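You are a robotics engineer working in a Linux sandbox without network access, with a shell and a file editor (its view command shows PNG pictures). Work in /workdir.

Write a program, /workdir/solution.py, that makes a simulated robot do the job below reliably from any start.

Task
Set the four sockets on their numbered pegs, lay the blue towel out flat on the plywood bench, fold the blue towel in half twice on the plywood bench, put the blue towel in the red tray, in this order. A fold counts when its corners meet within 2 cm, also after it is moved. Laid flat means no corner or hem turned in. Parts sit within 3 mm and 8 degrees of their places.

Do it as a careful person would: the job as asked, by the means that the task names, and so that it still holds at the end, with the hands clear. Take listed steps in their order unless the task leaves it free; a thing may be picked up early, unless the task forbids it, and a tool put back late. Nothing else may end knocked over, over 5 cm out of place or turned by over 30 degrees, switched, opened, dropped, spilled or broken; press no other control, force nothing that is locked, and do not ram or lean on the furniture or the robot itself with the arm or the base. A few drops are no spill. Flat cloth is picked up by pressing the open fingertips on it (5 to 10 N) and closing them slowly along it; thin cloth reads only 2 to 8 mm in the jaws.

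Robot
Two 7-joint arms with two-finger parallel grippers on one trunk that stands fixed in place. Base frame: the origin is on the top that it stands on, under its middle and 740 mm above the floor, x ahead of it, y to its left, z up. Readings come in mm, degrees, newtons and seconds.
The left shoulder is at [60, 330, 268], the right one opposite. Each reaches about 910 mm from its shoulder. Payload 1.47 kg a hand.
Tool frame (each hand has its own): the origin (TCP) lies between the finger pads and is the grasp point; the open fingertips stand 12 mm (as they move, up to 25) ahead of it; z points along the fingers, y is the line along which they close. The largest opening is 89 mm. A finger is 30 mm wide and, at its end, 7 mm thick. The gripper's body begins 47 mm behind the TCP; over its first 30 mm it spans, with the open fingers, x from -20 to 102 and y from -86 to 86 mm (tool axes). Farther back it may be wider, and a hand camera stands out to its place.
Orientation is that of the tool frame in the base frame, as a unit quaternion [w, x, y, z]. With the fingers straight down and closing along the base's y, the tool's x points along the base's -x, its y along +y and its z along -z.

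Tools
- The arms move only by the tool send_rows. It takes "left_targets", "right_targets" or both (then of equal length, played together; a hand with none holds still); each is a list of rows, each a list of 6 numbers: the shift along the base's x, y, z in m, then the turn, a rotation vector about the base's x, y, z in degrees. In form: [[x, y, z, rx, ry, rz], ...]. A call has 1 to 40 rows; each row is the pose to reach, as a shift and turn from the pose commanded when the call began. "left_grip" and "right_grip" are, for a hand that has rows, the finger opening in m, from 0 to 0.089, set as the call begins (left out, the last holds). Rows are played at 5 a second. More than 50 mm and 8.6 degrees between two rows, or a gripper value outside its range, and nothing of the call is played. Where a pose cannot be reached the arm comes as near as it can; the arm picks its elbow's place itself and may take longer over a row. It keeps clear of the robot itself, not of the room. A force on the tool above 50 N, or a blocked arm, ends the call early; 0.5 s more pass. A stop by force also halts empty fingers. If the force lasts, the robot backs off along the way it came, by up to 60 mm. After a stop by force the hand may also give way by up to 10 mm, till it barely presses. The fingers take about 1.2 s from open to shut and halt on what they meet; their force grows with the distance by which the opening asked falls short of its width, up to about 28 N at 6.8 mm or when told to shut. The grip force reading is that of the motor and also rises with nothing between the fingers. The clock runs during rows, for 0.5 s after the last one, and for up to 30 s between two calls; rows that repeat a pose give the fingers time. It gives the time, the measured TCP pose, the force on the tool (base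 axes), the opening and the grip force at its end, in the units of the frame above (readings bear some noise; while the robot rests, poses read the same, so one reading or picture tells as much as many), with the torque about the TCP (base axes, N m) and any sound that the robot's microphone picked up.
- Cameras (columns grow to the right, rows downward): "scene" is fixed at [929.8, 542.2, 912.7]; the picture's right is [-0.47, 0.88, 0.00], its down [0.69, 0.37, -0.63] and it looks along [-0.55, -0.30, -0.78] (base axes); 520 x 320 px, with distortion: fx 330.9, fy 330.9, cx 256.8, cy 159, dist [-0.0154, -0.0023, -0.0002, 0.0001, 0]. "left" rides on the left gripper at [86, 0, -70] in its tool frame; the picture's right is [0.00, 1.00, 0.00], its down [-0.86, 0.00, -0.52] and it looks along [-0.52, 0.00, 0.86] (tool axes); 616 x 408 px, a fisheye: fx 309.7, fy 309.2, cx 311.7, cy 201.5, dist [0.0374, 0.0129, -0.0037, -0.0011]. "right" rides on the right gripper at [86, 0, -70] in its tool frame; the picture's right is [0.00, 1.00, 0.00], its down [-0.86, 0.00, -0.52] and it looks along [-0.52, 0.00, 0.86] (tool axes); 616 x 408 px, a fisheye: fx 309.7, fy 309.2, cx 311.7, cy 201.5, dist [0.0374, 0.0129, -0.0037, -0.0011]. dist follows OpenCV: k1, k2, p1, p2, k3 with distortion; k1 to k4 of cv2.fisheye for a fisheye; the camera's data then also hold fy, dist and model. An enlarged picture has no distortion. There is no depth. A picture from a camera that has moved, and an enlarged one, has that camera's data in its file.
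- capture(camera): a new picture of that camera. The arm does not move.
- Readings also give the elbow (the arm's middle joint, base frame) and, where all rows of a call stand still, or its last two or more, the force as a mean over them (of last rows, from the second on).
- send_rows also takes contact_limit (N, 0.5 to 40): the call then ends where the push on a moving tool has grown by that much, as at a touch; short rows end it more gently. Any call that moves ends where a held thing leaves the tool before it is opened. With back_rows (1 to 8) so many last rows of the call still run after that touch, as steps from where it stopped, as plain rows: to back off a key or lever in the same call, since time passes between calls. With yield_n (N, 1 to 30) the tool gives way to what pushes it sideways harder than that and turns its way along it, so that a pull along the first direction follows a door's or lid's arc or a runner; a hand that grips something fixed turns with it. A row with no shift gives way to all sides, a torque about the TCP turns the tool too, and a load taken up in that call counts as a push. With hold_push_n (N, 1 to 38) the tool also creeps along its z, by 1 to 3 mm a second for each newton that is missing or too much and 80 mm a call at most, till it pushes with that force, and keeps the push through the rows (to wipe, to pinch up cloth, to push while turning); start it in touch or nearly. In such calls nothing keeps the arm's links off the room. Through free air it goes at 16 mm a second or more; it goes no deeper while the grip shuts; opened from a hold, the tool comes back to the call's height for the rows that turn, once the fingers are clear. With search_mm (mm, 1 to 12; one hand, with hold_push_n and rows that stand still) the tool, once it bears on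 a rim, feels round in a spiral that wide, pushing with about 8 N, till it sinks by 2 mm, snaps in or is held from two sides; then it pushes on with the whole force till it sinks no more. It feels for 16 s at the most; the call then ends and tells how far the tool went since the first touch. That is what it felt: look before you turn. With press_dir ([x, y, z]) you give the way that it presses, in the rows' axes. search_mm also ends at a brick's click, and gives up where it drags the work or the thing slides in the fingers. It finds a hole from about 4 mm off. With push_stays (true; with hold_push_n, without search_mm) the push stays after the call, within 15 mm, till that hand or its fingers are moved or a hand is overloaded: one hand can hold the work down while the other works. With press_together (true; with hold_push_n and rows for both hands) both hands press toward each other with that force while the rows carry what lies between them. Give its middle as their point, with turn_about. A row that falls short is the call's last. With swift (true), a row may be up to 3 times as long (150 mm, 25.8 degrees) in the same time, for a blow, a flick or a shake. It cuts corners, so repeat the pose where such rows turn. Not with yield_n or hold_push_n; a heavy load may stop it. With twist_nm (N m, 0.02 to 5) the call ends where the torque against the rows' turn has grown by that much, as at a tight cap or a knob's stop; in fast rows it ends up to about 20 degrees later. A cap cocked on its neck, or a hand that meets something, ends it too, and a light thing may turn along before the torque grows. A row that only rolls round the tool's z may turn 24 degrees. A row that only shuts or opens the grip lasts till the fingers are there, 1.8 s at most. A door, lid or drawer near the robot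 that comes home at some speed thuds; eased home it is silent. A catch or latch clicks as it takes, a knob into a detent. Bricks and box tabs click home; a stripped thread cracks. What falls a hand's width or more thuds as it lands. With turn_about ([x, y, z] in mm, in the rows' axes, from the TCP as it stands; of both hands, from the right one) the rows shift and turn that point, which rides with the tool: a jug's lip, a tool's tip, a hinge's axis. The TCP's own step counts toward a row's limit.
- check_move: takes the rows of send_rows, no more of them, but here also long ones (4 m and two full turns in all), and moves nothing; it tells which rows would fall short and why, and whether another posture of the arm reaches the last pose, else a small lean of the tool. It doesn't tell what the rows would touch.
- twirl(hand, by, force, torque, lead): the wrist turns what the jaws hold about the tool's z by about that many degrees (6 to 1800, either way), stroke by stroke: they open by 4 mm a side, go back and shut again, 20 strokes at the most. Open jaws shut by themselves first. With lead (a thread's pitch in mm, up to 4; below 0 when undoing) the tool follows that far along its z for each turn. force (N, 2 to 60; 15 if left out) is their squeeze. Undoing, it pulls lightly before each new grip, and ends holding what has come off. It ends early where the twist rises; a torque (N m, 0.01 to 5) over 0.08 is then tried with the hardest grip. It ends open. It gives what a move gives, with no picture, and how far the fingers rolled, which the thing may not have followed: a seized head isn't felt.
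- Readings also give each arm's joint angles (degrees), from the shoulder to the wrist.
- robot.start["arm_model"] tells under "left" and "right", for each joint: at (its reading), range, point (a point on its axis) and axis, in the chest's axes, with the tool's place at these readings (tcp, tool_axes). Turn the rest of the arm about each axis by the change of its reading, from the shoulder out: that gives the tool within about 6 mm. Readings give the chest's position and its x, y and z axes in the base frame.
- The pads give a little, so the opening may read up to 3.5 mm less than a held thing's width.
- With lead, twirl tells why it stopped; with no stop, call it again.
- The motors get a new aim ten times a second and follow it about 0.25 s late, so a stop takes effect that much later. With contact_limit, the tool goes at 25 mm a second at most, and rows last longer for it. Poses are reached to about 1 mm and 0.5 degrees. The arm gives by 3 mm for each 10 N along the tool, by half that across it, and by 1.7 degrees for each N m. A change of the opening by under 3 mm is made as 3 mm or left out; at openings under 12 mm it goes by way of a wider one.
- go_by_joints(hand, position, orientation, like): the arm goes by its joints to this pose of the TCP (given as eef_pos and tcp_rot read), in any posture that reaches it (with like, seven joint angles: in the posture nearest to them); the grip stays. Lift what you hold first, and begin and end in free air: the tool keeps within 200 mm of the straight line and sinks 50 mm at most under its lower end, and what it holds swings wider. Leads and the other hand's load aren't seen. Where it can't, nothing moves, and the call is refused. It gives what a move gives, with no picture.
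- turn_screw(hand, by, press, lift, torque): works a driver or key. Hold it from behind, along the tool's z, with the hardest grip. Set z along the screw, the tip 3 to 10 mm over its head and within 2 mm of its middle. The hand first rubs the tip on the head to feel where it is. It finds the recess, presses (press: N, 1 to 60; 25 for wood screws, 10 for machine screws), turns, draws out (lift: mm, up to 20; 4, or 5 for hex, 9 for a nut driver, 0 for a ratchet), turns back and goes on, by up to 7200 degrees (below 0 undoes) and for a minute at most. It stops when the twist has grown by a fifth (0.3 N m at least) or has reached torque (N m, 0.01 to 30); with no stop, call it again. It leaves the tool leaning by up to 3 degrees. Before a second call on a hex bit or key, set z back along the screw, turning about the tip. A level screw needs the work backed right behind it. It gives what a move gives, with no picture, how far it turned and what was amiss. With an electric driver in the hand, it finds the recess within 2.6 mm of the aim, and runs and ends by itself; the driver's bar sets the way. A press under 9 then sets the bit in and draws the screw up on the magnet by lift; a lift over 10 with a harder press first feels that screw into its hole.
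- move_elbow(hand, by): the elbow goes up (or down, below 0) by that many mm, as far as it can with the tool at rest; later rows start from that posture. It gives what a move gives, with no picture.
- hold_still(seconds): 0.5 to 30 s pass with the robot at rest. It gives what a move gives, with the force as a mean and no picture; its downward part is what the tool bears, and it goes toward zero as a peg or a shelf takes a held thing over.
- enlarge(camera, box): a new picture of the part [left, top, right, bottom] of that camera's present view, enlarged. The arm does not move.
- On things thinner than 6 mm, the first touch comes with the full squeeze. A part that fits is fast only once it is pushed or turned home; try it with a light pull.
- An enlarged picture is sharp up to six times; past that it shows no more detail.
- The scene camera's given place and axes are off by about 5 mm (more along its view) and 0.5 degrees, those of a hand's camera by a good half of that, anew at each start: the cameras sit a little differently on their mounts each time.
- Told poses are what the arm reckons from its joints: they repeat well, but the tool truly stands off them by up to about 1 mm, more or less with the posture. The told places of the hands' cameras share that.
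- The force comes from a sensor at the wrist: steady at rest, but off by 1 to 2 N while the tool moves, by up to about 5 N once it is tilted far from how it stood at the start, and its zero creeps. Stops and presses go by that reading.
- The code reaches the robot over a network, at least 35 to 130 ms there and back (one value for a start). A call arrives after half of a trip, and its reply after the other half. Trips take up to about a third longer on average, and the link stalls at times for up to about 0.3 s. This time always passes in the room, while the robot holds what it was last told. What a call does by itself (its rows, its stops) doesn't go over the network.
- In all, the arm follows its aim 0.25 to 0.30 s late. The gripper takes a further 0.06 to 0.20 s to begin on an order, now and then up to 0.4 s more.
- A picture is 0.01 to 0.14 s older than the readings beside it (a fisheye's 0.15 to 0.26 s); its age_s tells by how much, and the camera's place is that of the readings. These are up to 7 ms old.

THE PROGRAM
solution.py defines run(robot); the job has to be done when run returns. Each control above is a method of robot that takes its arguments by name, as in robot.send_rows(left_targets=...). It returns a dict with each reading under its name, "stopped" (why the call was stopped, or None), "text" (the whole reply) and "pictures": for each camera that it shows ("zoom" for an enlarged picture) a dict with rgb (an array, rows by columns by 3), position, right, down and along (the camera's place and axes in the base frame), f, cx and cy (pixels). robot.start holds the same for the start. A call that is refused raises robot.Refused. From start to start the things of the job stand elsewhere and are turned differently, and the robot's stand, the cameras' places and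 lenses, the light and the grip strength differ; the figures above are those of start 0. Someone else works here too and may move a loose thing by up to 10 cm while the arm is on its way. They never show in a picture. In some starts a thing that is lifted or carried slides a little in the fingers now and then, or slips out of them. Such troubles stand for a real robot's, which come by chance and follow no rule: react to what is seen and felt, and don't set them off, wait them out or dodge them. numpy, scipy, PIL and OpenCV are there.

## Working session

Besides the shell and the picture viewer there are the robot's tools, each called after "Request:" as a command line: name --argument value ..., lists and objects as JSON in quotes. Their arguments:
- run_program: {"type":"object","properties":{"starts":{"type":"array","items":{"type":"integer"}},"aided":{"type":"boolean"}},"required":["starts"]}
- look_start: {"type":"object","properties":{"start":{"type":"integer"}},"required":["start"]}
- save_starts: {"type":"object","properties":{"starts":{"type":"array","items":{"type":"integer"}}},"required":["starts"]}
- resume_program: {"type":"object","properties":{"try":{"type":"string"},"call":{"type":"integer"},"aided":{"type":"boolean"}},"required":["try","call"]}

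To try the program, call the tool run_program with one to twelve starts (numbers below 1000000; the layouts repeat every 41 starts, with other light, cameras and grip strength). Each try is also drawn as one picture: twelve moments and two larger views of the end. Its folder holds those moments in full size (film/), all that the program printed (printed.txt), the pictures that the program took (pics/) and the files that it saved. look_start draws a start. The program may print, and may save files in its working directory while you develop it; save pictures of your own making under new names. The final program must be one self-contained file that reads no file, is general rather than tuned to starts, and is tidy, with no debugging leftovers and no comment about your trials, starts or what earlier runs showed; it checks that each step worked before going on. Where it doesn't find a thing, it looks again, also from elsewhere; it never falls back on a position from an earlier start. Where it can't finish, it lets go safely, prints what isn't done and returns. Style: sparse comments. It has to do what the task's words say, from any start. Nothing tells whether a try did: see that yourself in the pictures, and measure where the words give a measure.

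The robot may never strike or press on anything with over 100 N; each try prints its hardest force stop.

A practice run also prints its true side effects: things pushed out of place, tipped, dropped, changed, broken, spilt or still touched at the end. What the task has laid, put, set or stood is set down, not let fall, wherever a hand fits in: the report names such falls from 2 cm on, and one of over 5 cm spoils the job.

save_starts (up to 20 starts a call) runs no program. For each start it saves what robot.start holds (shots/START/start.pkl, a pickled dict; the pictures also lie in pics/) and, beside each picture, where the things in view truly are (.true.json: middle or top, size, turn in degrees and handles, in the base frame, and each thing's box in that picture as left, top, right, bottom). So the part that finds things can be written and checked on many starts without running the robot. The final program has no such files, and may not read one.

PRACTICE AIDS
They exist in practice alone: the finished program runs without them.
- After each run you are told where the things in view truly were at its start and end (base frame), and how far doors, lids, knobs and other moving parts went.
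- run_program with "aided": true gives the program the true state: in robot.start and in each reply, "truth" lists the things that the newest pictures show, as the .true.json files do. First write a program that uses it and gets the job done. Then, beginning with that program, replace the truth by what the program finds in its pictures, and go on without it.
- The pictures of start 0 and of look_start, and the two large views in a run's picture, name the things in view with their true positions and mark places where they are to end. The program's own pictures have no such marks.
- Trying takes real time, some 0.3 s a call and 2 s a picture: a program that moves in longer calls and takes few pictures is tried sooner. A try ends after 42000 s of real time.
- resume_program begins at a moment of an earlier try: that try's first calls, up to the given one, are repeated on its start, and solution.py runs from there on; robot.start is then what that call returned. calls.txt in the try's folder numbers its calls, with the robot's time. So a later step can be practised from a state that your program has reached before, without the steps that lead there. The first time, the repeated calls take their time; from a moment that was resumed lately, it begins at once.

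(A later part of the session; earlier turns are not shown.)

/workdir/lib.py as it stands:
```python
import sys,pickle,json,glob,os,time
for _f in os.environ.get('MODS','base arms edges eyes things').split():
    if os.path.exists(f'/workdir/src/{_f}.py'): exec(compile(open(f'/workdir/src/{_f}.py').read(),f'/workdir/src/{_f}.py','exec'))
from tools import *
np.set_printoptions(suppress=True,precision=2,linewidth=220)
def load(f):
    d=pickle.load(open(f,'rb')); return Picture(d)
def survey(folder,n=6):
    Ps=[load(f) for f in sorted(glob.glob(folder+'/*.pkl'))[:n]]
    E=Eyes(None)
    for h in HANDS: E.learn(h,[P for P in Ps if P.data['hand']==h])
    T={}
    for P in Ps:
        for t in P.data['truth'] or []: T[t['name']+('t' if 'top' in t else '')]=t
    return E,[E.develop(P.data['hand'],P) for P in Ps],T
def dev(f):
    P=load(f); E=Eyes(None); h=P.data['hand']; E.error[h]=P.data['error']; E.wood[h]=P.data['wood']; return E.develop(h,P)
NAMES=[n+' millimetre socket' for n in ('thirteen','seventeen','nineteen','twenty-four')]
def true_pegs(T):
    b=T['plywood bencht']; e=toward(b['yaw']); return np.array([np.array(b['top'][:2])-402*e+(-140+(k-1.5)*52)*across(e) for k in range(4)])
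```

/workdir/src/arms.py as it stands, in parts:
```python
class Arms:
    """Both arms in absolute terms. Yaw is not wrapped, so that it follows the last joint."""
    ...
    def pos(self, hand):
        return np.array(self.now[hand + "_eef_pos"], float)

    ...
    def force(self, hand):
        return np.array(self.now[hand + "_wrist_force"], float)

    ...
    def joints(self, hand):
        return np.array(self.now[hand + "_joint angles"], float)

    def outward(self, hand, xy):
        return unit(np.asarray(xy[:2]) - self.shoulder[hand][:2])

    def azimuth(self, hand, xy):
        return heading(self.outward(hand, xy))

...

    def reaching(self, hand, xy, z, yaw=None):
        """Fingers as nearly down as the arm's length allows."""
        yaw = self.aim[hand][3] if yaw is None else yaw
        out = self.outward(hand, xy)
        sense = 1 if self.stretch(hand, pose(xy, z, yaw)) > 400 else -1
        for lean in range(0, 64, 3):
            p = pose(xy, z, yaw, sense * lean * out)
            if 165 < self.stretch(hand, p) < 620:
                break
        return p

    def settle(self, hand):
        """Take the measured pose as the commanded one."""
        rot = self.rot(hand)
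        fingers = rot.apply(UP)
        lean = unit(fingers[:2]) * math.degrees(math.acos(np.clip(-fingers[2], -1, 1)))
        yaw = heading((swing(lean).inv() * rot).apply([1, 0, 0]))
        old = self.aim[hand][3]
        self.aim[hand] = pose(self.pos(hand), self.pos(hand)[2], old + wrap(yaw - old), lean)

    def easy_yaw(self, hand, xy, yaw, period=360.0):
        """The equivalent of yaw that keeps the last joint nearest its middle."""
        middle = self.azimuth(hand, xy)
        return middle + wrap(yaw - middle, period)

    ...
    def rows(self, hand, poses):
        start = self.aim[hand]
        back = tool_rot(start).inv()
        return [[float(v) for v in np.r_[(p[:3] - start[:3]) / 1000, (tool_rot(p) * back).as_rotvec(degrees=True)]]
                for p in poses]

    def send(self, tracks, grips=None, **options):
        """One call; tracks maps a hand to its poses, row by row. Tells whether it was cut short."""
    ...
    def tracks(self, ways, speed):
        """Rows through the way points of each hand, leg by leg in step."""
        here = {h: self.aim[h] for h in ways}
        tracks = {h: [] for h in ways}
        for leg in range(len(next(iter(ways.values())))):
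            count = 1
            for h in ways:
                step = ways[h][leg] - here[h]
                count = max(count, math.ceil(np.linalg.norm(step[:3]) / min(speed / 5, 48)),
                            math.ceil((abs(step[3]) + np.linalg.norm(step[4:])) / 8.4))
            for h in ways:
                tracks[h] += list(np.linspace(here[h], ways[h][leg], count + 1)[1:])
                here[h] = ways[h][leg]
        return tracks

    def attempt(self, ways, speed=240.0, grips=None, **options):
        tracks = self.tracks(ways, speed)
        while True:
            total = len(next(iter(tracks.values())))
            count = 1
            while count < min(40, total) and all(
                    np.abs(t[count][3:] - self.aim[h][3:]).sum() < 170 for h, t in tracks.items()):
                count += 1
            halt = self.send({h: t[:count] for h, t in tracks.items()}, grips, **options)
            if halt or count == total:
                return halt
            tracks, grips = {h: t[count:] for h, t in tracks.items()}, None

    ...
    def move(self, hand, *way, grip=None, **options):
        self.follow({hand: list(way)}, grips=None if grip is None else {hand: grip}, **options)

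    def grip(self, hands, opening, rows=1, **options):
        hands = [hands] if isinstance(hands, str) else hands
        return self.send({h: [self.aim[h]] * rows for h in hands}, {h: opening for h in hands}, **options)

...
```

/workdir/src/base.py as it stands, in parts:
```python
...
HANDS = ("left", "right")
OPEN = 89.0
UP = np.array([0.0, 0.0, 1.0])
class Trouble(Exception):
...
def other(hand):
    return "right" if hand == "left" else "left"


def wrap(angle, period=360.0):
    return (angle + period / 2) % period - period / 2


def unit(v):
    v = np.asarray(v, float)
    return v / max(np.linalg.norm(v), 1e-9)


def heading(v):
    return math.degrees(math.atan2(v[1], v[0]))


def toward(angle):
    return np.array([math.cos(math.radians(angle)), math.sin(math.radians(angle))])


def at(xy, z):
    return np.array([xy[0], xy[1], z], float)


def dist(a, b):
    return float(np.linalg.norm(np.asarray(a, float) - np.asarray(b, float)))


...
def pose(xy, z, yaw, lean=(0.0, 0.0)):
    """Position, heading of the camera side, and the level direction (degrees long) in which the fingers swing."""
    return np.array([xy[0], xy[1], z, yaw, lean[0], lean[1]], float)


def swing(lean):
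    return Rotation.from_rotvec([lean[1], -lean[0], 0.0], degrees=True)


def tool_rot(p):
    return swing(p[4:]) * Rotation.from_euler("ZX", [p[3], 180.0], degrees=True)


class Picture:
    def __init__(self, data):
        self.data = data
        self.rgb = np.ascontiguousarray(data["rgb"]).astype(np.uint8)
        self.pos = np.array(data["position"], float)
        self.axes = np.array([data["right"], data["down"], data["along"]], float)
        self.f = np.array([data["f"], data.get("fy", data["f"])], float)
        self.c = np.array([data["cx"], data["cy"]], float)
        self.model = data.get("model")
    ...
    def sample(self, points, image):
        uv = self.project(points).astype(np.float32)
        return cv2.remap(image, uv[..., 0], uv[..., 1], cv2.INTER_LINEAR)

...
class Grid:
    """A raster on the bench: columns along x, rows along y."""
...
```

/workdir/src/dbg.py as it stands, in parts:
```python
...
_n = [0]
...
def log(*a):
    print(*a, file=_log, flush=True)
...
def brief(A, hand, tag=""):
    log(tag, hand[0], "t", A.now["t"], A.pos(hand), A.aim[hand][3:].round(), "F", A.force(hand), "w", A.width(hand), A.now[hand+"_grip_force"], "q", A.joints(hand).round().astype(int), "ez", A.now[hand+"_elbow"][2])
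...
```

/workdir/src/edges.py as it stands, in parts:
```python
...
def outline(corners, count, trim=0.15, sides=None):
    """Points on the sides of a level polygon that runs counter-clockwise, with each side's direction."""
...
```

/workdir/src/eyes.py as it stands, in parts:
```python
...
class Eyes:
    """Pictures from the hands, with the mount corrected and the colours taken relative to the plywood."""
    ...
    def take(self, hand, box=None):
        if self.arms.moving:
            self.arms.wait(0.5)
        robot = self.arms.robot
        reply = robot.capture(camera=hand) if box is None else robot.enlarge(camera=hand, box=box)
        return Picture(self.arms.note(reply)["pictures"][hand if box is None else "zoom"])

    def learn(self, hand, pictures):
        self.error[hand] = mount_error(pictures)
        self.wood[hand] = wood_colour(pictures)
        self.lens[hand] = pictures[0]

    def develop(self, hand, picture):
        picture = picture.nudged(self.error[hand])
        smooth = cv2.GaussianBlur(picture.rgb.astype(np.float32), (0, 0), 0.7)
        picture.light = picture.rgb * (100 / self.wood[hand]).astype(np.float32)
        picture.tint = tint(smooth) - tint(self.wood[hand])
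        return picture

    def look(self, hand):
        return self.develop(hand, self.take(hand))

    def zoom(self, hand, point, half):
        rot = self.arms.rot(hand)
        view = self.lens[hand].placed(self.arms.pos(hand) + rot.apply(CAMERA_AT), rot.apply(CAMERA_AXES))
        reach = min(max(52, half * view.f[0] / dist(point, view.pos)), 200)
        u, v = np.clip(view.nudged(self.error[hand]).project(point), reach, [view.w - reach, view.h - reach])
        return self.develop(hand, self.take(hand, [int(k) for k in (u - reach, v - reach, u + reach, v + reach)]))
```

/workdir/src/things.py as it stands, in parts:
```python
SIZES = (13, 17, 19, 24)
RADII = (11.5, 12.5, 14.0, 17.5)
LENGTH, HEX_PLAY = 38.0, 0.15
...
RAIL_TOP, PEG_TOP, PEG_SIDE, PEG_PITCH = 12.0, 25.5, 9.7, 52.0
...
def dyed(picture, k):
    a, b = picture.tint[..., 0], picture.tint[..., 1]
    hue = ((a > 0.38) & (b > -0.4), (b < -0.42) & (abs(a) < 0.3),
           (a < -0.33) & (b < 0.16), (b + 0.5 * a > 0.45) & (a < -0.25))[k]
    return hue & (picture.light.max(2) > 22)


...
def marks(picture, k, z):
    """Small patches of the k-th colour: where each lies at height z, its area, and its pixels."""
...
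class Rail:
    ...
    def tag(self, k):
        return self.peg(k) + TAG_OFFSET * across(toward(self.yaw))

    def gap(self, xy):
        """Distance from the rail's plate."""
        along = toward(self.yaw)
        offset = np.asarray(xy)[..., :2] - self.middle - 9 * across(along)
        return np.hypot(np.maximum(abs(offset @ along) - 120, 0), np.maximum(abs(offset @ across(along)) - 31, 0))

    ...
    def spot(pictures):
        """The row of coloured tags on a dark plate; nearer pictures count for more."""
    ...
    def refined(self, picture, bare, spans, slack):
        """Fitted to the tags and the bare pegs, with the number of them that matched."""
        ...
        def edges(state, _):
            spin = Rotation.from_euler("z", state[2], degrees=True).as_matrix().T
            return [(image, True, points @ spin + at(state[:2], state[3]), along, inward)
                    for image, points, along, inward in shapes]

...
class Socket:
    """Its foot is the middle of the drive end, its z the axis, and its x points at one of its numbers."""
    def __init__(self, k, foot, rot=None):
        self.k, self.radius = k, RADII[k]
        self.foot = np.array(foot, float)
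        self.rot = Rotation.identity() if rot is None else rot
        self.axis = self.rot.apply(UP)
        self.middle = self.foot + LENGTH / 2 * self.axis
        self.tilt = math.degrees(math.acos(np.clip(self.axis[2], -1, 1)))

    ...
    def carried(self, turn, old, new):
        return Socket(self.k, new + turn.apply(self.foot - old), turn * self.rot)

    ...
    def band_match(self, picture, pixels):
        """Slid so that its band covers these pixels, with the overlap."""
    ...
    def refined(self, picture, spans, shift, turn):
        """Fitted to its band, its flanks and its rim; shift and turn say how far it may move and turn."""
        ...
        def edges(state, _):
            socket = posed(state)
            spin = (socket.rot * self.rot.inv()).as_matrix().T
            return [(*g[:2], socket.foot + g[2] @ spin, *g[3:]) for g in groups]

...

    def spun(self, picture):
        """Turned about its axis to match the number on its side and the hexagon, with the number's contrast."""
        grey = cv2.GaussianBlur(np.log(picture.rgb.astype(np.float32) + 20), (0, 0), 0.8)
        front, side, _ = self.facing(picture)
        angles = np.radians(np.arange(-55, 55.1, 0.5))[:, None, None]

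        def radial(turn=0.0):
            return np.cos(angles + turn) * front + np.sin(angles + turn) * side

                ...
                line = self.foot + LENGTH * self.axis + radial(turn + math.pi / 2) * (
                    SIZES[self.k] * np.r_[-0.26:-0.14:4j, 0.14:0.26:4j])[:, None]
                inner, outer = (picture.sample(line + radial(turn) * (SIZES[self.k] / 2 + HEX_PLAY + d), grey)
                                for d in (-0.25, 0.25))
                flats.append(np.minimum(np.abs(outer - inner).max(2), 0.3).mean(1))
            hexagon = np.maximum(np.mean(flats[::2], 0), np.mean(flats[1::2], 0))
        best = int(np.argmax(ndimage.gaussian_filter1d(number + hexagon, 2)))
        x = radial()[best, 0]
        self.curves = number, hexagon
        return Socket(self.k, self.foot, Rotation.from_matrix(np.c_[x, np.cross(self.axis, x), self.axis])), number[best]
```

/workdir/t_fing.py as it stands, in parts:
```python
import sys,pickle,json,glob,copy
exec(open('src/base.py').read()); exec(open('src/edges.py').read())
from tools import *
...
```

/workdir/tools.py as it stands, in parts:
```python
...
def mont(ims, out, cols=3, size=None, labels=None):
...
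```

View /workdir/tmp/a.png

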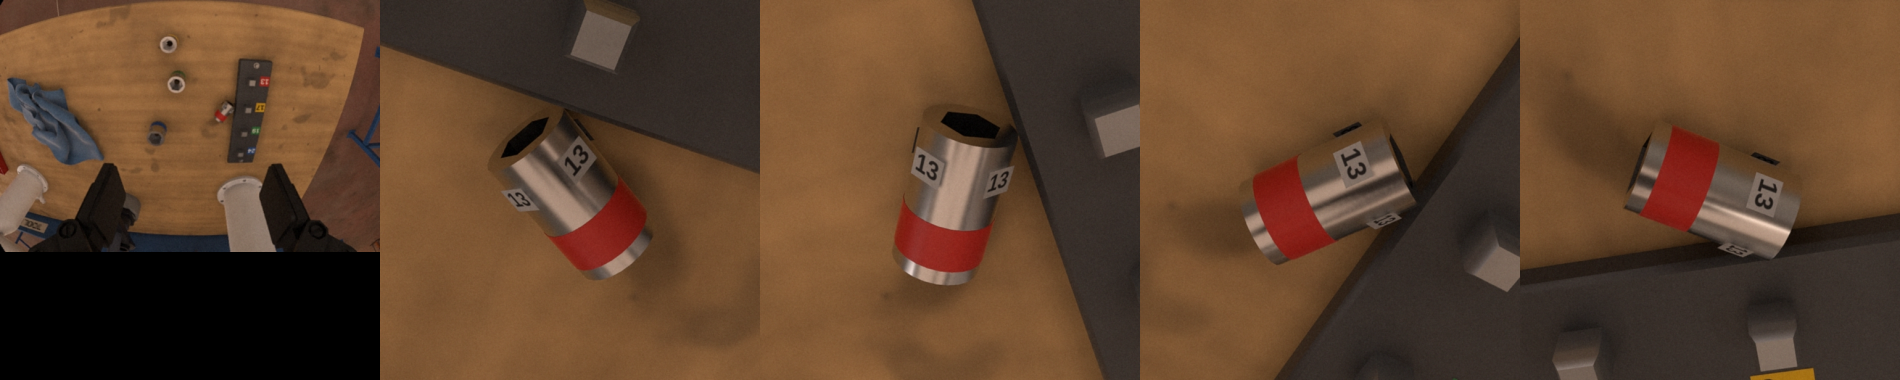

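```bash
cd /workdir; python3 - <<'E'
s=open('src/base.py').read()
s=s.replace('''class Picture:''','''def pose_of(pos, rot, near_yaw):
    fingers = rot.apply(UP)
    lean = unit(fingers[:2]) * math.degrees(math.acos(np.clip(-fingers[2], -1, 1)))
    yaw = heading((swing(lean).inv() * rot).apply([1, 0, 0]))
    return pose(pos, pos[2], near_yaw + wrap(yaw - near_yaw), lean)


def pitched(xy, z, yaw, pitch):
    return pose(xy, z, yaw, pitch * toward(yaw))


def raised(p, by):
    return p + [0, 0, by, 0, 0, 0]


class Picture:''')
open('src/base.py','w').write(s)
s=open('src/arms.py').read()
a=s.index("        rot = self.rot(hand)\n        fingers"); b=s.index("    def easy_yaw")
s=s[:a]+"        self.aim[hand] = pose_of(self.pos(hand), self.rot(hand), self.aim[hand][3])\n\n"+s[b:]
s=s.replace('''    def reaching(self''','''    def strain(self, hand, p):
        """How awkward a pose is for the arm."""
        twist, stretch = abs(p[3] - self.azimuth(hand, p)), self.stretch(hand, p)
        if twist > 155 or not 130 < stretch < 665:
            return math.inf
        return ((twist / 100) ** 2 + (max(0, 190 - stretch) / 25) ** 2 + (max(0, stretch - 570) / 40) ** 2
                + math.hypot(*p[4:]) / 30)

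    def reaching(self''')
s=s.replace('''    def attempt(self''','''    def way(self, start, goal, z):
        """Up to height z, round the trunk and the arms' feet, and down."""
        a, b = raised(start, max(0, z - start[2])), raised(goal, max(0, z - goal[2]))
        points = [a]
        for share, end in ((0.3, a), (0.7, b)):
            if end[0] < 230 and dist(a[:2], b[:2]) > 100:
                points.append(np.r_[230, end[1:3], (a + share * (b - a))[3:]])
        return points + [b, goal]

    def possible(self, ways):
        here = {h: self.aim[h] for h in ways}
        tracks = {h: [] for h in ways}
        for leg in zip(*ways.values()):
            if all(np.allclose(p, here[h]) for h, p in zip(ways, leg)):
                continue
            count = 1 + int(max(np.abs(p - here[h])[3:].sum() for h, p in zip(ways, leg)) / 60)
            for h, p in zip(ways, leg):
                tracks[h] += list(np.linspace(here[h], p, count + 1)[1:])
                here[h] = p
        if not any(tracks.values()):
            return True
        try:
            reply = self.robot.check_move(**{h + "_targets": self.rows(h, t) for h, t in tracks.items()})
        except self.robot.Refused:
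            return False
        return not any("fall short" in key for key in reply)

    def attempt(self''')
s=s.replace('''                count = max(count, math.ceil(np.linalg.norm(step[:3]) / min(speed / 5, 48)),
                            math.ceil((abs(step[3]) + np.linalg.norm(step[4:])) / 8.4))''','''                count = max(count, math.ceil(np.linalg.norm(step[:3]) / min(speed / 5, 48) - 0.01),
                            math.ceil((abs(step[3]) + np.linalg.norm(step[4:])) / 8.4 - 0.01))''').replace("            count = 1\n            for h in ways:\n                step","            count = 0\n            for h in ways:\n                step").replace('''                here[h] = ways[h][leg]
        return tracks''','''                here[h] = ways[h][leg]
        return {h: t or [ways[h][-1]] for h, t in tracks.items()}''')
open('src/arms.py','w').write(s)
s=open('src/things.py').read()
s=s.replace("        self.curves = number, hexagon\n","")
s=s.replace('''    def spun(self, picture):''','''    def fitted(self, picture, spans, shift, turn):
        """Refined and spun, with a mark from 0 to 1 for how well the picture bears it out."""
        socket, shares = self.refined(picture, spans, shift, turn)
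        socket, number = socket.spun(picture)
        return socket, float(np.dot(shares, [0.2, 0.2, 0.1, 0.1, 0.2]) + 0.2 * np.clip(number / 0.4, 0, 1))

    @staticmethod
    def find(picture, k, near):
        """Standing or lying, on the bench or on the rail."""
        patches = [m for m in marks(picture, k, 12) if m[1] > 25 and dist(m[0], near) < 70]
        best, mark = None, 0.6
        for place, _, pixels in sorted(patches, key=lambda m: -m[1])[:2]:
            standing = [Socket(k, at(place, z)).band_match(picture, pixels) for z in (0, RAIL_TOP)]
            lying = [Socket(k, at(place, z + RADII[k]), Rotation.from_euler("ZY", [a, 90], degrees=True))
                     for a in range(0, 360, 10) for z in (0, RAIL_TOP)] if standing[0][1] < 0.85 else []
            guesses = standing + [socket.band_match(picture, pixels) for socket in lying]
            for guess, overlap in sorted(guesses, key=lambda g: -g[1])[:8]:
                if overlap > 0.4 and mark < 0.9:
                    slack = ((5, 5, 0.5), (0.5, 0.5, 0.01)) if guess.tilt < 45 else ((5, 5, 1), (2, 2, 10))
                    socket, score = guess.fitted(picture, (3, 1.5, 0.8), *slack)
                    if score > mark:
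                        best, mark = socket, score
        return best

    def spun(self, picture):''')
s=s.replace("self.k, self.radius = k, RADII[k]","self.k, self.radius = k, RADII[k] * 0.994")
open('src/things.py','w').write(s)
E
cat > src/bench.py <<'E'
def fingertip(opening):
    return 25 - 13 * (opening / OPEN) ** 2.6


def hand_points(opening):
    """The hand's outside, in tool axes."""
    steps = ((0, 0), (7, 0), (7, 9), (13, 19), (13, 32), (23, 42), (38, 58))
    fingers = [(x, side * (opening / 2 + out), fingertip(opening) - back)
               for x in np.linspace(-15, 15, 5) for out, back in steps for side in (1, -1)]
    blocks = (((-20, 20), (-45, -15, 15, 45), (-47,)), ((-38, 38), (-45, -15, 15, 45), (-70, -100, -150, -210)),
              ((-72,), (-25, 0, 25), (-85, -105, -125)), ((55, 75, 102), (-18, 0, 18), (-52, -85)))
    return np.array(fingers + [p for block in blocks for p in itertools.product(*block)], float)


class Bench:
    """What is known to stand on the bench, as seen from above."""

    def __init__(self):
        self.grid = Grid((350, 0), (600, 950), 5)
        self.rail, self.sockets = None, {}

    def votes(self, pictures, kind, z):
        """In how many pictures each cell at height z is of that kind."""
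        points, total = self.grid.points(z), 0
        for picture in pictures:
            steep = np.linalg.norm(points[..., :2] - picture.pos[:2], axis=2) < 1.9 * (picture.pos[2] - z)
            total = total + steep * picture.sample(points, kind(picture).astype(np.float32))
        return total

    def draw(self, pictures):
        wood = self.votes(pictures, woody, 0) > 0.6
        self.wood = ndimage.binary_opening(wood, np.ones((3, 3)))
        self.cloth = self.largest((self.votes(pictures, clothy, 10) > 0.6) & ~wood)
        self.tray = self.largest((self.votes(pictures, lambda p: dyed(p, 0), 15) > 0.6) & ~wood)
        self.relief = ndimage.grey_dilation(np.maximum(55.0 * self.cloth, 30.0 * self.tray), 3)

    def largest(self, mask):
        """The largest broad patch that lies within the plywood's outline."""
        hull = cv2.convexHull(cv2.findNonZero(self.wood.astype(np.uint8)))
        inside = cv2.fillConvexPoly(np.zeros(mask.shape, np.uint8), hull, 1) > 0
        labels, count = ndimage.label(ndimage.binary_opening(mask & inside, np.ones((5, 5))))
        return ndimage.binary_fill_holes(labels == 1 + np.argmax(np.bincount(labels.ravel(), minlength=2)[1:]))

    def lookup(self, raster, xy):
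        cells = np.clip(np.rint(self.grid.cells(xy)).astype(int), 0, np.array(raster.shape[::-1]) - 1)
        return raster[cells[..., 1], cells[..., 0]]

    def height(self, xy, without=None, margin=2.0):
        top = np.maximum(self.lookup(self.relief, xy), RAIL_TOP * (self.rail.gap(xy) < margin))
        discs = [(self.rail.peg(k), 7, PEG_TOP) for k in range(4)]
        for k, socket in self.sockets.items():
            if k != without:
                z = socket.middle[2] + (LENGTH / 2 if socket.tilt < 30 else socket.radius)
                discs += [(socket.middle[:2] + d * socket.axis[:2], socket.radius + 0.5, z) for d in (-14, 0, 14)]
        centres, radii, heights = (np.array(v) for v in zip(*discs))
        inside = ((xy[..., None, :] - centres) ** 2).sum(-1) < (radii + margin) ** 2
        return np.maximum(top, (inside * heights).max(-1))

    def candidates(self, pictures, k):
        """Where the k-th socket may be, likeliest first."""
        spots = []
        ring = 38 * np.array([toward(a) for a in range(0, 360, 20)])
        for picture in pictures:
            for xy, area, _ in marks(picture, k, 10):
                if (dist(xy, self.rail.tag(k)) > 16 and self.lookup(self.wood, xy + ring).mean() > 0.25
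                        and not self.lookup(self.tray, xy)):
                    weight = min(area, 150) * (0.1 if self.lookup(self.cloth, xy) else 1)
                    spots.append((xy - 0.6 * RADII[k] * unit(picture.pos[:2] - xy), weight))
        found = []
        while spots:
            support = [sum(w for b, w in spots if dist(a, b) < 20) for a, _ in spots]
            middle = spots[int(np.argmax(support))][0]
            near = [spot for spot in spots if dist(spot[0], middle) < 20]
            found.append(np.average([xy for xy, _ in near], 0, [w for _, w in near]))
            spots = [spot for spot in spots if dist(spot[0], middle) > 35]
        return found

    def clearing(self, k, near):
        """Open places on the bench, roomy and close ones first."""
        cells = self.grid.points()[::6, ::6, :2].reshape(-1, 2)
        filled = ndimage.binary_closing(self.wood, np.ones((11, 11)))
        room = self.lookup(ndimage.distance_transform_edt(filled) * self.grid.step, cells)
        room = np.minimum(room, self.rail.gap(cells))
        for j, socket in self.sockets.items():
            if j != k:
                room = np.minimum(room, np.linalg.norm(cells - socket.middle[:2], axis=1) - 20)
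        worth = 5 * np.minimum(room, 80) - np.linalg.norm(cells - near, axis=1)
        places = []
        for i in np.argsort(-worth):
            if room[i] > 45 and len(places) < 6 and all(dist(cells[i], p) > 70 for p in places):
                places.append(cells[i])
        return places
E
cat > src/sockets.py <<'E'
TRAVEL = 170.0
GRIP_Z = 36.0
PITCHES = (0, -12, -24, 14)
# Where a hand stands (x, y, z, yaw) to see the bench; the right hand's is the mirror image.
VIEWS = ((330, 520, 400, -90), (480, 220, 360, 0), (330, 260, 400, 90))
MORE_VIEWS = ((420, 200, 260, -70), (300, 150, 230, 0), (520, 330, 300, 50), (240, 570, 260, 90))


class Worker:
    def __init__(self, robot):
        self.arms = Arms(robot)
        self.eyes = Eyes(self.arms)
        self.bench = Bench()
        self.done = []

    def side(self, hand):
        return 1 if hand == "left" else -1

    def go(self, hand, goal, grip=None):
        self.arms.move(hand, *self.arms.way(self.arms.aim[hand], goal, TRAVEL), grip=grip)

    def rest(self, hand):
        return pose((200, 620 * self.side(hand)), 300, 60 * self.side(hand))

    def park(self, hand):
        if dist(self.arms.aim[hand], self.rest(hand)) > 5:
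            self.go(hand, self.rest(hand))

    def survey(self, views):
        arms, shots = self.arms, {h: [] for h in HANDS}
        for x, y, z, yaw in views:
            ways = {}
            for hand in HANDS:
                xy = (x, y * self.side(hand))
                goal = pose(xy, z, yaw * self.side(hand), 12 * arms.outward(hand, xy))
                ways[hand] = [arms.here(hand, z=max(arms.aim[hand][2], 230)), goal]
            arms.attempt(ways, grips={h: OPEN for h in HANDS})
            for hand in HANDS:
                shots[hand].append(self.eyes.take(hand))
        for hand in HANDS:
            if hand not in self.eyes.error:
                self.eyes.learn(hand, shots[hand])
        return [self.eyes.develop(hand, shot) for hand in HANDS for shot in shots[hand]]


class SocketSetter:
    def __init__(self, worker):
        self.worker, self.arms, self.eyes, self.bench = worker, worker.arms, worker.eyes, worker.bench
        self.seated = set()
        self.busy = None
        self.rail_seen = False

    def set_all(self):
        bench = self.bench
        pictures = self.worker.survey(VIEWS)
        bench.rail = Rail.spot(pictures)
        if bench.rail is None:
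            pictures += self.worker.survey(MORE_VIEWS)
            bench.rail = Rail.spot(pictures)
        if bench.rail is None:
            raise Trouble("the pegs were not found")
        bench.draw(pictures)
        self.pictures = pictures
        for k in range(4):
            for xy in bench.candidates(pictures, k)[:1]:
                bench.sockets[k] = Socket(k, at(xy, 0))
        self.measure_rail()
        for k in 2 * list(range(4)):
            for _ in range(5):
                if k not in self.seated:
                    self.step(k)
        if len(self.seated) < 4:
            raise Trouble("not on its peg: socket " + ", ".join(str(SIZES[k]) for k in range(4) if k not in self.seated))

    def step(self, k):
        """Finds the socket and brings it one move nearer to its peg."""
        socket = self.locate(k)
        if socket is None:
            return
        self.bench.sockets[k] = socket
        if self.sits(socket):
            self.seated.add(k)
            return
        lying = socket.tilt > 45
        for moves in (self.standing_up, self.rolling_out) if lying else (self.onto_peg, self.passing_on):
            plan = self.choose(socket, moves(socket))
            if plan:
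                self.transfer(socket, *plan, to_peg=moves == self.onto_peg)
                return

    def sits(self, socket):
        return (dist(socket.foot[:2], self.bench.rail.peg(socket.k)) < 3.5 and socket.tilt < 5
                and abs(socket.foot[2] - RAIL_TOP) < 2.5)

    def use(self, hand):
        self.worker.park(other(hand))
        self.busy = hand

    def switching(self, hand):
        return 0.8 if self.busy == other(hand) else 0.0

    def look_from(self, xy, z, then=None):
        """Brings a hand over xy, best one that also reaches the next place."""
        arms, options = self.arms, []
        for hand in HANDS:
            onward = 0 if then is None else min(
                [9.0] + [arms.strain(hand, pitched(then, 48, arms.azimuth(hand, then), p)) for p in PITCHES])
            for turn, pitch in itertools.product(range(-120, 121, 30), PITCHES[:3]):
                p = pitched(xy, z, arms.azimuth(hand, xy) + turn, pitch)
                cost = arms.strain(hand, raised(p, GRIP_Z - z)) + onward + self.switching(hand) + self.crowding(p, OPEN)
                options.append((min(cost, 20 + arms.strain(hand, p)) + abs(p[3] - arms.aim[hand][3]) / 400, hand, p))
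        for cost, hand, p in sorted(options, key=lambda o: o[0])[:25]:
            if cost < math.inf:
                self.use(hand)
                if arms.possible({hand: arms.way(arms.aim[hand], p, TRAVEL)}):
                    self.worker.go(hand, p, grip=OPEN)
                    return hand
        return None

    def measure_rail(self):
        bench = self.bench
        for k in (1.5, 0.5, 2.5):
            hand = self.look_from(bench.rail.peg(k), 190)
            if hand:
                picture = self.eyes.zoom(hand, at(bench.rail.middle, RAIL_TOP), 115)
                guess = Rail.spot([picture]) or bench.rail
                rail, matched = guess.refined(picture, range(4), (5, 3, 1.5, 0.8), (9, 9, 5, 1))
                if matched >= 4:
                    bench.rail = rail
                    return

    def locate(self, k):
        bench, tried = self.bench, []
        last = bench.sockets[k].middle[:2] if k in bench.sockets else None

        def places():
            if last is not None:
                yield last
                hand = self.look_from(last, 280)
                if hand:
                    yield from bench.candidates([self.eyes.look(hand)], k)[:2]
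            for views in (VIEWS[1:], MORE_VIEWS):
                self.busy = None
                yield from bench.candidates(self.worker.survey(views), k)[:3]

        for xy in places():
            for _ in range(2):
                hand = self.look_from(xy, 115, bench.rail.peg(k))
                socket = hand and Socket.find(self.eyes.zoom(hand, at(xy, 15), 48), k, xy)
                if not socket:
                    break
                if dist(socket.middle[:2], xy) < 22:
                    return socket
                xy = socket.middle[:2]
        return None

    def crowding(self, p, opening, without=None):
        """A cost for coming near things; without bound where the hand would touch them."""
        points = p[:3] + tool_rot(p).apply(hand_points(opening))
        if (points[:, 2] - self.bench.height(points[:, :2], without)).min() < 1.5:
            return math.inf
        snug = (points[:, 2] < self.bench.height(points[:, :2], without, 9) + 8).mean()
        trunk = np.linalg.norm(points[:, :2], axis=1).min()
        return 15 * snug + (max(0, 95 - trunk) / 25) ** 2

    def yaws(self, hand, xy, yaw, period):
        easy = self.arms.easy_yaw(hand, xy, yaw, period)
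        return [easy + n * period for n in range(-int(150 / period + 0.5), int(150 / period + 0.5) + 1)]

    def onto_peg(self, socket):
        rail = self.bench.rail
        peg = rail.peg(socket.k)
        for hand, pitch in itertools.product(HANDS, PITCHES):
            z = GRIP_Z + abs(pitch) / 12
            for yaw in self.yaws(hand, socket.foot, socket.yaw(), 15):
                ends = self.yaws(hand, peg, yaw + rail.yaw - socket.yaw(), 90)
                yield (hand, pitched(socket.foot, socket.foot[2] + z, yaw, pitch), 2 * socket.radius, 14,
                       [pitched(peg, RAIL_TOP + z, end, pitch) for end in ends])

    def passing_on(self, socket):
        """To a place that the other hand reaches as well."""
        places = self.bench.clearing(socket.k, np.array([300.0, 0.0]))
        for hand, pitch in itertools.product(HANDS, PITCHES + (-32, 28)):
            z = GRIP_Z + abs(pitch) / 12
            for yaw, spare in itertools.product(self.yaws(hand, socket.foot, 0, 15), (14, 6)):
                yield (hand, pitched(socket.foot, socket.foot[2] + z, yaw, pitch), 2 * socket.radius, spare,
                       [pitched(xy, z, self.arms.azimuth(hand, xy), pitch) for xy in places[:3]])

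    def standing_up(self, socket):
        """Taken aslant by its sides and swung through a quarter turn."""
        places = self.bench.clearing(socket.k, socket.middle[:2])
        floor = socket.middle[2] - socket.radius
        for hand, (turn, pitch, after) in itertools.product(HANDS, ((0, -30, 60), (180, 60, -30))):
            z = floor + 3 + 24 * math.cos(math.radians(pitch)) + 15 * abs(math.sin(math.radians(pitch)))
            yaw = self.arms.easy_yaw(hand, socket.middle, heading(socket.axis) + turn)
            grasp = pitched(socket.foot + 33 * socket.axis, z, yaw, pitch)
            ends = [pitched(xy + math.copysign(z - socket.middle[2], turn - 1) * toward(end), 33, end, after)
                    for xy in places for end in self.yaws(hand, xy, 0, 45)]
            yield hand, grasp, 2 * socket.radius, 14, ends

    def rolling_out(self, socket):
        """Taken from above by its sides or its ends and laid where it can be stood up."""
        places = self.bench.clearing(socket.k, socket.middle[:2] + [40, 0])
        floor = socket.middle[2] - socket.radius
        for hand, turn, pitch in itertools.product(HANDS, (0, 90, 180, 270), (0, -15)):
            yaw = self.arms.easy_yaw(hand, socket.middle, heading(socket.axis) + turn)
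            for shift, spare in itertools.product((0, -7, 7, -13, 13) + (() if turn % 180 else (-21, 21)), (12, 6)):
                xy = socket.middle[:2] + (shift - 24 * math.sin(math.radians(pitch))) * toward(yaw)
                z = 27.5 + abs(pitch) / 5
                ends = [pitched(p, z, self.arms.easy_yaw(hand, p, self.arms.azimuth(hand, p) + turn + a), pitch)
                        for p in places[:4] if dist(p, xy) > 30 for a in (-60, 0, 60)]
                yield hand, pitched(xy, floor + z, yaw, pitch), LENGTH if turn % 180 else 2 * socket.radius, spare, ends

    def carry_way(self, socket, grasp, end, width, over):
        """From the grasp to just over the end, high enough to clear what stands between."""
        arms, rot = self.arms, tool_rot(grasp)
        skin = [socket.foot + d * socket.axis + socket.rot.apply(at(socket.radius * toward(a), 0))
                for a in range(0, 360, 30) for d in (0, LENGTH / 2, LENGTH)]
        points = np.r_[hand_points(width), rot.inv().apply(skin - grasp[:3])]
        level = arms.way(grasp, end, 999)[:-1]
        z = max(grasp[2] + 25, end[2] + over)
        for a, b in zip(level, level[1:]):
            for p in np.linspace(a, b, 3 + int(dist(a[:2], b[:2]) / 12)):
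                spots = tool_rot(p).apply(points)
                z = max(z, 8 + (self.bench.height(p[:2] + spots[:, :2], socket.k, 8) - spots[:, 2]).max())
        return arms.way(grasp, raised(end, over), z)

    def choose(self, socket, moves):
        arms, options, known = self.arms, [], {}

        def cost(hand, p, opening):
            key = (hand, opening, *np.round(p, 1))
            if key not in known:
                known[key] = arms.strain(hand, p)
                if known[key] < math.inf:
                    known[key] += self.crowding(p, opening, socket.k)
            return known[key]

        for hand, grasp, width, spare, ends in moves:
            first = cost(hand, grasp, width + spare) + self.switching(hand) + abs(grasp[3] - arms.aim[hand][3]) / 400
            first += 6 / spare + dist(grasp[:2], socket.middle[:2]) / 20
            for end in ends if first < math.inf else ():
                total = first + cost(hand, end, width + 8) + abs(end[3] - grasp[3]) / 300 + dist(end[:2], grasp[:2]) / 400
                if total < math.inf:
                    options.append((total, hand, grasp, width, spare, end))
        refused = set()
        for _, hand, grasp, width, spare, end in sorted(options, key=lambda o: o[0]):
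            keys = (hand, *np.round(grasp)), (hand, *np.round(end))
            if len(refused) > 24:
                break
            if refused.isdisjoint(keys):
                self.use(hand)
                way = arms.way(arms.aim[hand], grasp, self.hop(hand, grasp))
                if not arms.possible({hand: way}):
                    refused.add(keys[0])
                elif not arms.possible({hand: way + self.carry_way(socket, grasp, end, width, 40) + [end]}):
                    refused.add(keys[1])
                else:
                    return hand, grasp, width, spare, end
        return None

    def hop(self, hand, goal):
        return 115 if dist(self.arms.aim[hand][:2], goal[:2]) < 60 else TRAVEL

    def transfer(self, socket, hand, grasp, width, spare, end, to_peg):
        arms, k = self.arms, socket.k
        arms.move(hand, *arms.way(arms.aim[hand], raised(grasp, 30), self.hop(hand, grasp)), grip=width + spare)
        if not arms.attempt({hand: [grasp]}, contact_limit=8) or arms.pos(hand)[2] < grasp[2] + 3:
            arms.grip(hand, 0)
            if abs(arms.width(hand) - width) < 3:
                grasp = arms.aim[hand]
                way = self.carry_way(socket, grasp, end, width, 40 if to_peg else 15)
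                if not arms.attempt({hand: way}, speed=150) and arms.width(hand) > width - 4:
                    socket = self.moved(socket, grasp, arms.aim[hand])
                    if to_peg:
                        self.insert(socket, hand)
                    else:
                        self.set_down(hand, end)
                    socket = self.moved(socket, way[-1], arms.aim[hand])
                else:
                    self.set_down(hand, raised(arms.aim[hand], -way[0][2]), only_if_held=True)
                    socket = Socket(k, at(arms.aim[hand], 0))
        self.bench.sockets[k] = socket
        arms.grip(hand, max(arms.width(hand) + 8, width + 8))
        arms.move(hand, arms.here(hand, z=115))
        if to_peg and dist(socket.foot[:2], self.bench.rail.peg(k)) < 6:
            picture = self.eyes.zoom(hand, at(self.bench.rail.peg(k), 30), 40)
            seen, mark = Socket(k, at(self.bench.rail.peg(k), RAIL_TOP)).fitted(picture, (2.5, 1.2, 0.6), (3, 3, 2), (2, 2, 0.01))
            if mark > 0.55 and self.sits(seen):
                self.bench.sockets[k] = seen
                self.seated.add(k)

    def moved(self, socket, old, new):
        return socket.carried(tool_rot(new) * tool_rot(old).inv(), old[:3], new[:3])

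    def set_down(self, hand, end, only_if_held=False):
        if not only_if_held or self.arms.width(hand) > 15 and self.arms.force(hand)[2] < -0.3:
            self.arms.attempt({hand: [raised(end, -4)]}, contact_limit=3)

    def held(self, socket, hand, picture):
        """Its pose in the fingers, where it may have slid or tipped."""
        rot, tcp = self.arms.rot(hand), self.arms.pos(hand)
        jaws = rot.apply([0, 1, 0])
        socket = Socket(socket.k, socket.foot - ((socket.foot - tcp) @ jaws) * jaws, socket.rot)
        best, mark = socket.fitted(picture, (1.5, 0.8, 0.5), (0.8, 0.8, 0.5), (0.7, 0.7, 0.01))
        patches = [m[2] for m in marks(picture, socket.k, socket.foot[2] + 10) if dist(m[0], socket.foot[:2]) < 30]
        for tip, drop in itertools.product((0, -7, 7, -15, 15, -25, 25), (0, 6, 12)) if patches else ():
            if mark > 0.8:
                break
            guess = socket.carried(Rotation.from_rotvec(tip * jaws, degrees=True), socket.middle, socket.middle - drop * UP)
            guess = guess.band_match(picture, max(patches, key=len))[0]
            guess, score = guess.fitted(picture, (3, 1.5, 0.8, 0.5), (4, 4, 4), (5, 5, 0.01))
            if score > mark + 0.03:
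                best, mark = guess, score
        return best if mark > 0.5 else socket

    def insert(self, socket, hand):
        arms, bench, k = self.arms, self.bench, socket.k
        over = arms.aim[hand]
        for _ in range(3):
            picture = self.eyes.zoom(hand, (socket.middle + at(bench.rail.peg(k), RAIL_TOP)) / 2, 55)
            socket = self.held(socket, hand, picture)
            bare = [j for j in range(4) if j not in self.seated]
            rail, matched = bench.rail.refined(picture, bare, (2.5, 1.2, 0.6), (3, 3, 0.4, 0.7))
            if matched:
                bench.rail = rail
            upright = Rotation.align_vectors([UP], [socket.axis])[0]
            spin = wrap(bench.rail.yaw - heading((upright * socket.rot).apply([1, 0, 0])), 90)
            turn = Rotation.from_euler("z", spin, degrees=True) * upright
            now = arms.aim[hand]
            home = at(bench.rail.peg(k), RAIL_TOP + bench.rail.lift) + turn.apply(now[:3] - socket.foot)
            home = pose_of(home, turn * tool_rot(now), now[3])
            if arms.attempt({hand: [raised(home, 36), raised(home, 18)]}, speed=80):
                return
            arms.attempt({hand: [raised(home, -4)]}, contact_limit=12)
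            if arms.pos(hand)[2] > home[2] + 2:
                arms.send({hand: [arms.aim[hand]] * 3}, hold_push_n=14, search_mm=4, press_dir=[0, 0, -1])
            if arms.pos(hand)[2] < home[2] + 2.5 or arms.attempt({hand: [arms.here(hand, z=over[2]), over]}, speed=80):
                return
            socket = self.moved(socket, now, over)
        xy = bench.clearing(k, over[:2])[0]
        end = pose(xy, home[2] - RAIL_TOP, home[3], home[4:])
        if not arms.attempt({hand: self.carry_way(socket, over, end, 2 * socket.radius, 15)}, speed=150):
            self.set_down(hand, end)
E
cat >> src/dbg.py <<'E'
def _fmt(v):
    if isinstance(v, Socket): return f"S{v.k}({v.foot.round(1)} tilt {v.tilt:.1f} yaw {v.yaw():.1f})"
    if isinstance(v, Rail): return f"Rail({v.middle.round(1)} {v.yaw:.1f} {v.lift:.1f})"
    if isinstance(v, (Picture,)): return "P"
    if isinstance(v, np.ndarray): return str(v.round(1)) if v.size < 13 else "arr"
    if isinstance(v, (list, tuple)): return "(" + ", ".join(_fmt(x) for x in v[:8]) + ")"
    if isinstance(v, dict): return "{" + ", ".join(f"{k}: {_fmt(x)}" for k, x in v.items()) + "}"
    if isinstance(v, float): return f"{v:.2f}"
    return str(v)[:110] if isinstance(v, (str, int, bool, np.generic, type(None))) else type(v).__name__
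_A = []
def trace(cls, *names, args=True):
    for name in names:
        def wrap_(f, name=name):
            def g(*a, **k):
                t0 = time.process_time()
                r = f(*a, **k)
                log(f"[{_A[0].now['t'] if _A else 0} #{_n[0]} cpu{time.process_time()-t0:.1f}] {name}", _fmt(a[1:]) if args else "", "->", _fmt(r))
                return r
            return g
        f = cls.__dict__[name]
        setattr(cls, name, staticmethod(wrap_(f.__func__)) if isinstance(f, staticmethod) else wrap_(f))
_init = Arms.__init__
def _init2(self, robot):
    _A.append(self); _init(self, robot)
    check = robot.check_move
Arms.__init__ = _init2
_send = Arms.send
def _send2(self, tracks, grips=None, **o):
    r = _send(self, tracks, grips, **o)
    if r or o or grips:
        for h in tracks: brief(self, h, f"   {'HALT ' + r[:150] if r else ''} {grips or ''} {o or ''}")
    for h in tracks:
        if self.now[h + "_elbow"][2] < 330: log("LOW ELBOW", h, self.now[h + "_elbow"], self.joints(h))
    return r
Arms.send = _send2
_possible = Arms.possible
def _possible2(self, ways):
    r = _possible(self, ways)
    if not r: log("   impossible", {h: _fmt(w[-1]) for h, w in ways.items()})
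    return r
Arms.possible = _possible2
trace(SocketSetter, "choose", "held", "look_from", "locate")
trace(Socket, "find"); trace(Rail, "refined", args=False)
E
cat > exp/e11.py <<'E'
def run(robot):
    W = Worker(robot)
    try:
        SocketSetter(W).set_all()
    except Trouble as e:
        log("TROUBLE", e); print("TROUBLE", e)
    log("END", W.arms.now["t"])
E
cat > b.sh <<'E'
#!/bin/bash
cd /workdir; ./mk.sh src/base.py src/arms.py src/edges.py src/eyes.py src/things.py src/bench.py src/sockets.py "$@"
E
chmod +x b.sh; ./b.sh src/dbg.py exp/e11.py
sed -i "s/'base arms edges eyes things'/'base arms edges eyes things bench sockets cloth towel'/" lib.py
python3 - <<'E'
from lib import *
for f in sorted(glob.glob('runs/016_start13/*zoom.pkl')):
    t0=time.time(); P=dev(f); s=Socket.find(P,0,(307,-260)); print(s.middle,s.tilt,heading(s.axis),time.time()-t0)
ims=[]
for d in sorted(glob.glob('runs/015_*')):
    E,Ps,T=survey(d); B=Bench(); B.rail=Rail.spot(Ps); t0=time.time(); B.draw(Ps); t1=time.time()
    print(d,[(round(dist(B.candidates(Ps,k)[0],T[NAMES[k]]['centre'][:2])),len(B.candidates(Ps,k))) for k in range(4)],round(t1-t0,1))
    ims.append((B.wood[...,None]*[90,150,200]+B.cloth[...,None]*[255,100,0]+B.tray[...,None]*[0,0,255]).astype(np.uint8)[::-1])
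mont(ims,'tmp/a.png',6)
E
```

```text
[ 306.4  -259.36   10.41] 93.98104458752273 -32.075906100591716 0.5938584804534912
[ 305.77 -259.58   10.16] 89.76618169498458 -32.990845599880416 0.22792959213256836
[ 305.33 -259.99    9.74] 95.86307630751593 -35.725961467742756 0.5468261241912842
[ 307.   -260.48    9.78] 92.29321805613668 -33.712454144755604 0.559330940246582
runs/015_start1 [(4, 1), (3, 1), (4, 1), (5, 2)] 0.3
runs/015_start12 [(8, 1), (4, 1), (3, 1), (7, 3)] 0.3
runs/015_start13 [(4, 1), (3, 1), (5, 1), (5, 5)] 0.3
runs/015_start17 [(6, 1), (3, 1), (8, 1), (6, 4)] 0.3
runs/015_start18 [(5, 1), (4, 1), (7, 1), (8, 4)] 0.3
runs/015_start2 [(2, 1), (4, 1), (2, 1), (4, 13)] 0.3
runs/015_start21 [(3, 1), (3, 1), (4, 1), (6, 5)] 0.3
runs/015_start30 [(1, 1), (1, 1), (1, 1), (3, 9)] 0.3
runs/015_start38 [(4, 1), (4, 1), (5, 1), (5, 4)] 0.3
runs/015_start39 [(4, 1), (5, 1), (8, 1), (8, 5)] 0.3
runs/015_start6 [(11, 1), (7, 1), (9, 1), (10, 4)] 0.3
runs/015_start7 [(4, 1), (5, 1), (7, 1), (4, 4)] 0.3
```

View /workdir/tmp/a.png

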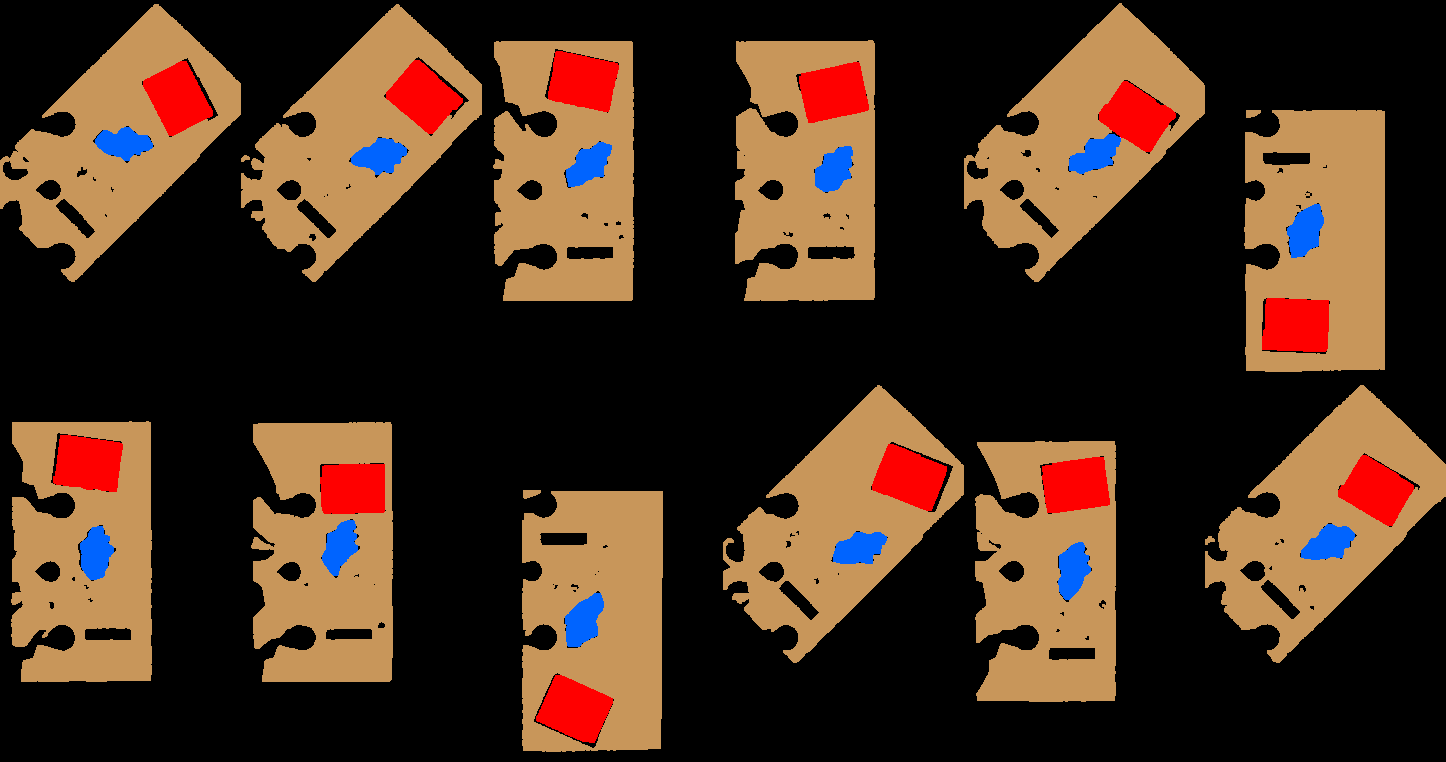

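```bash
cd /workdir; sed -i 's/else ((5, 5, 1), (2, 2, 10))/else ((5, 5, 0.3), (0.6, 0.6, 10))/' src/things.py; sed -i 's/floor = socket.middle\[2\] - socket.radius/floor = max(0, socket.middle[2] - socket.radius)/' src/sockets.py; ./b.sh src/dbg.py exp/e11.py; ls -la solution.py
```

```text
-rw-r--r-- 1 agent agent 59326 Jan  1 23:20 solution.py
```

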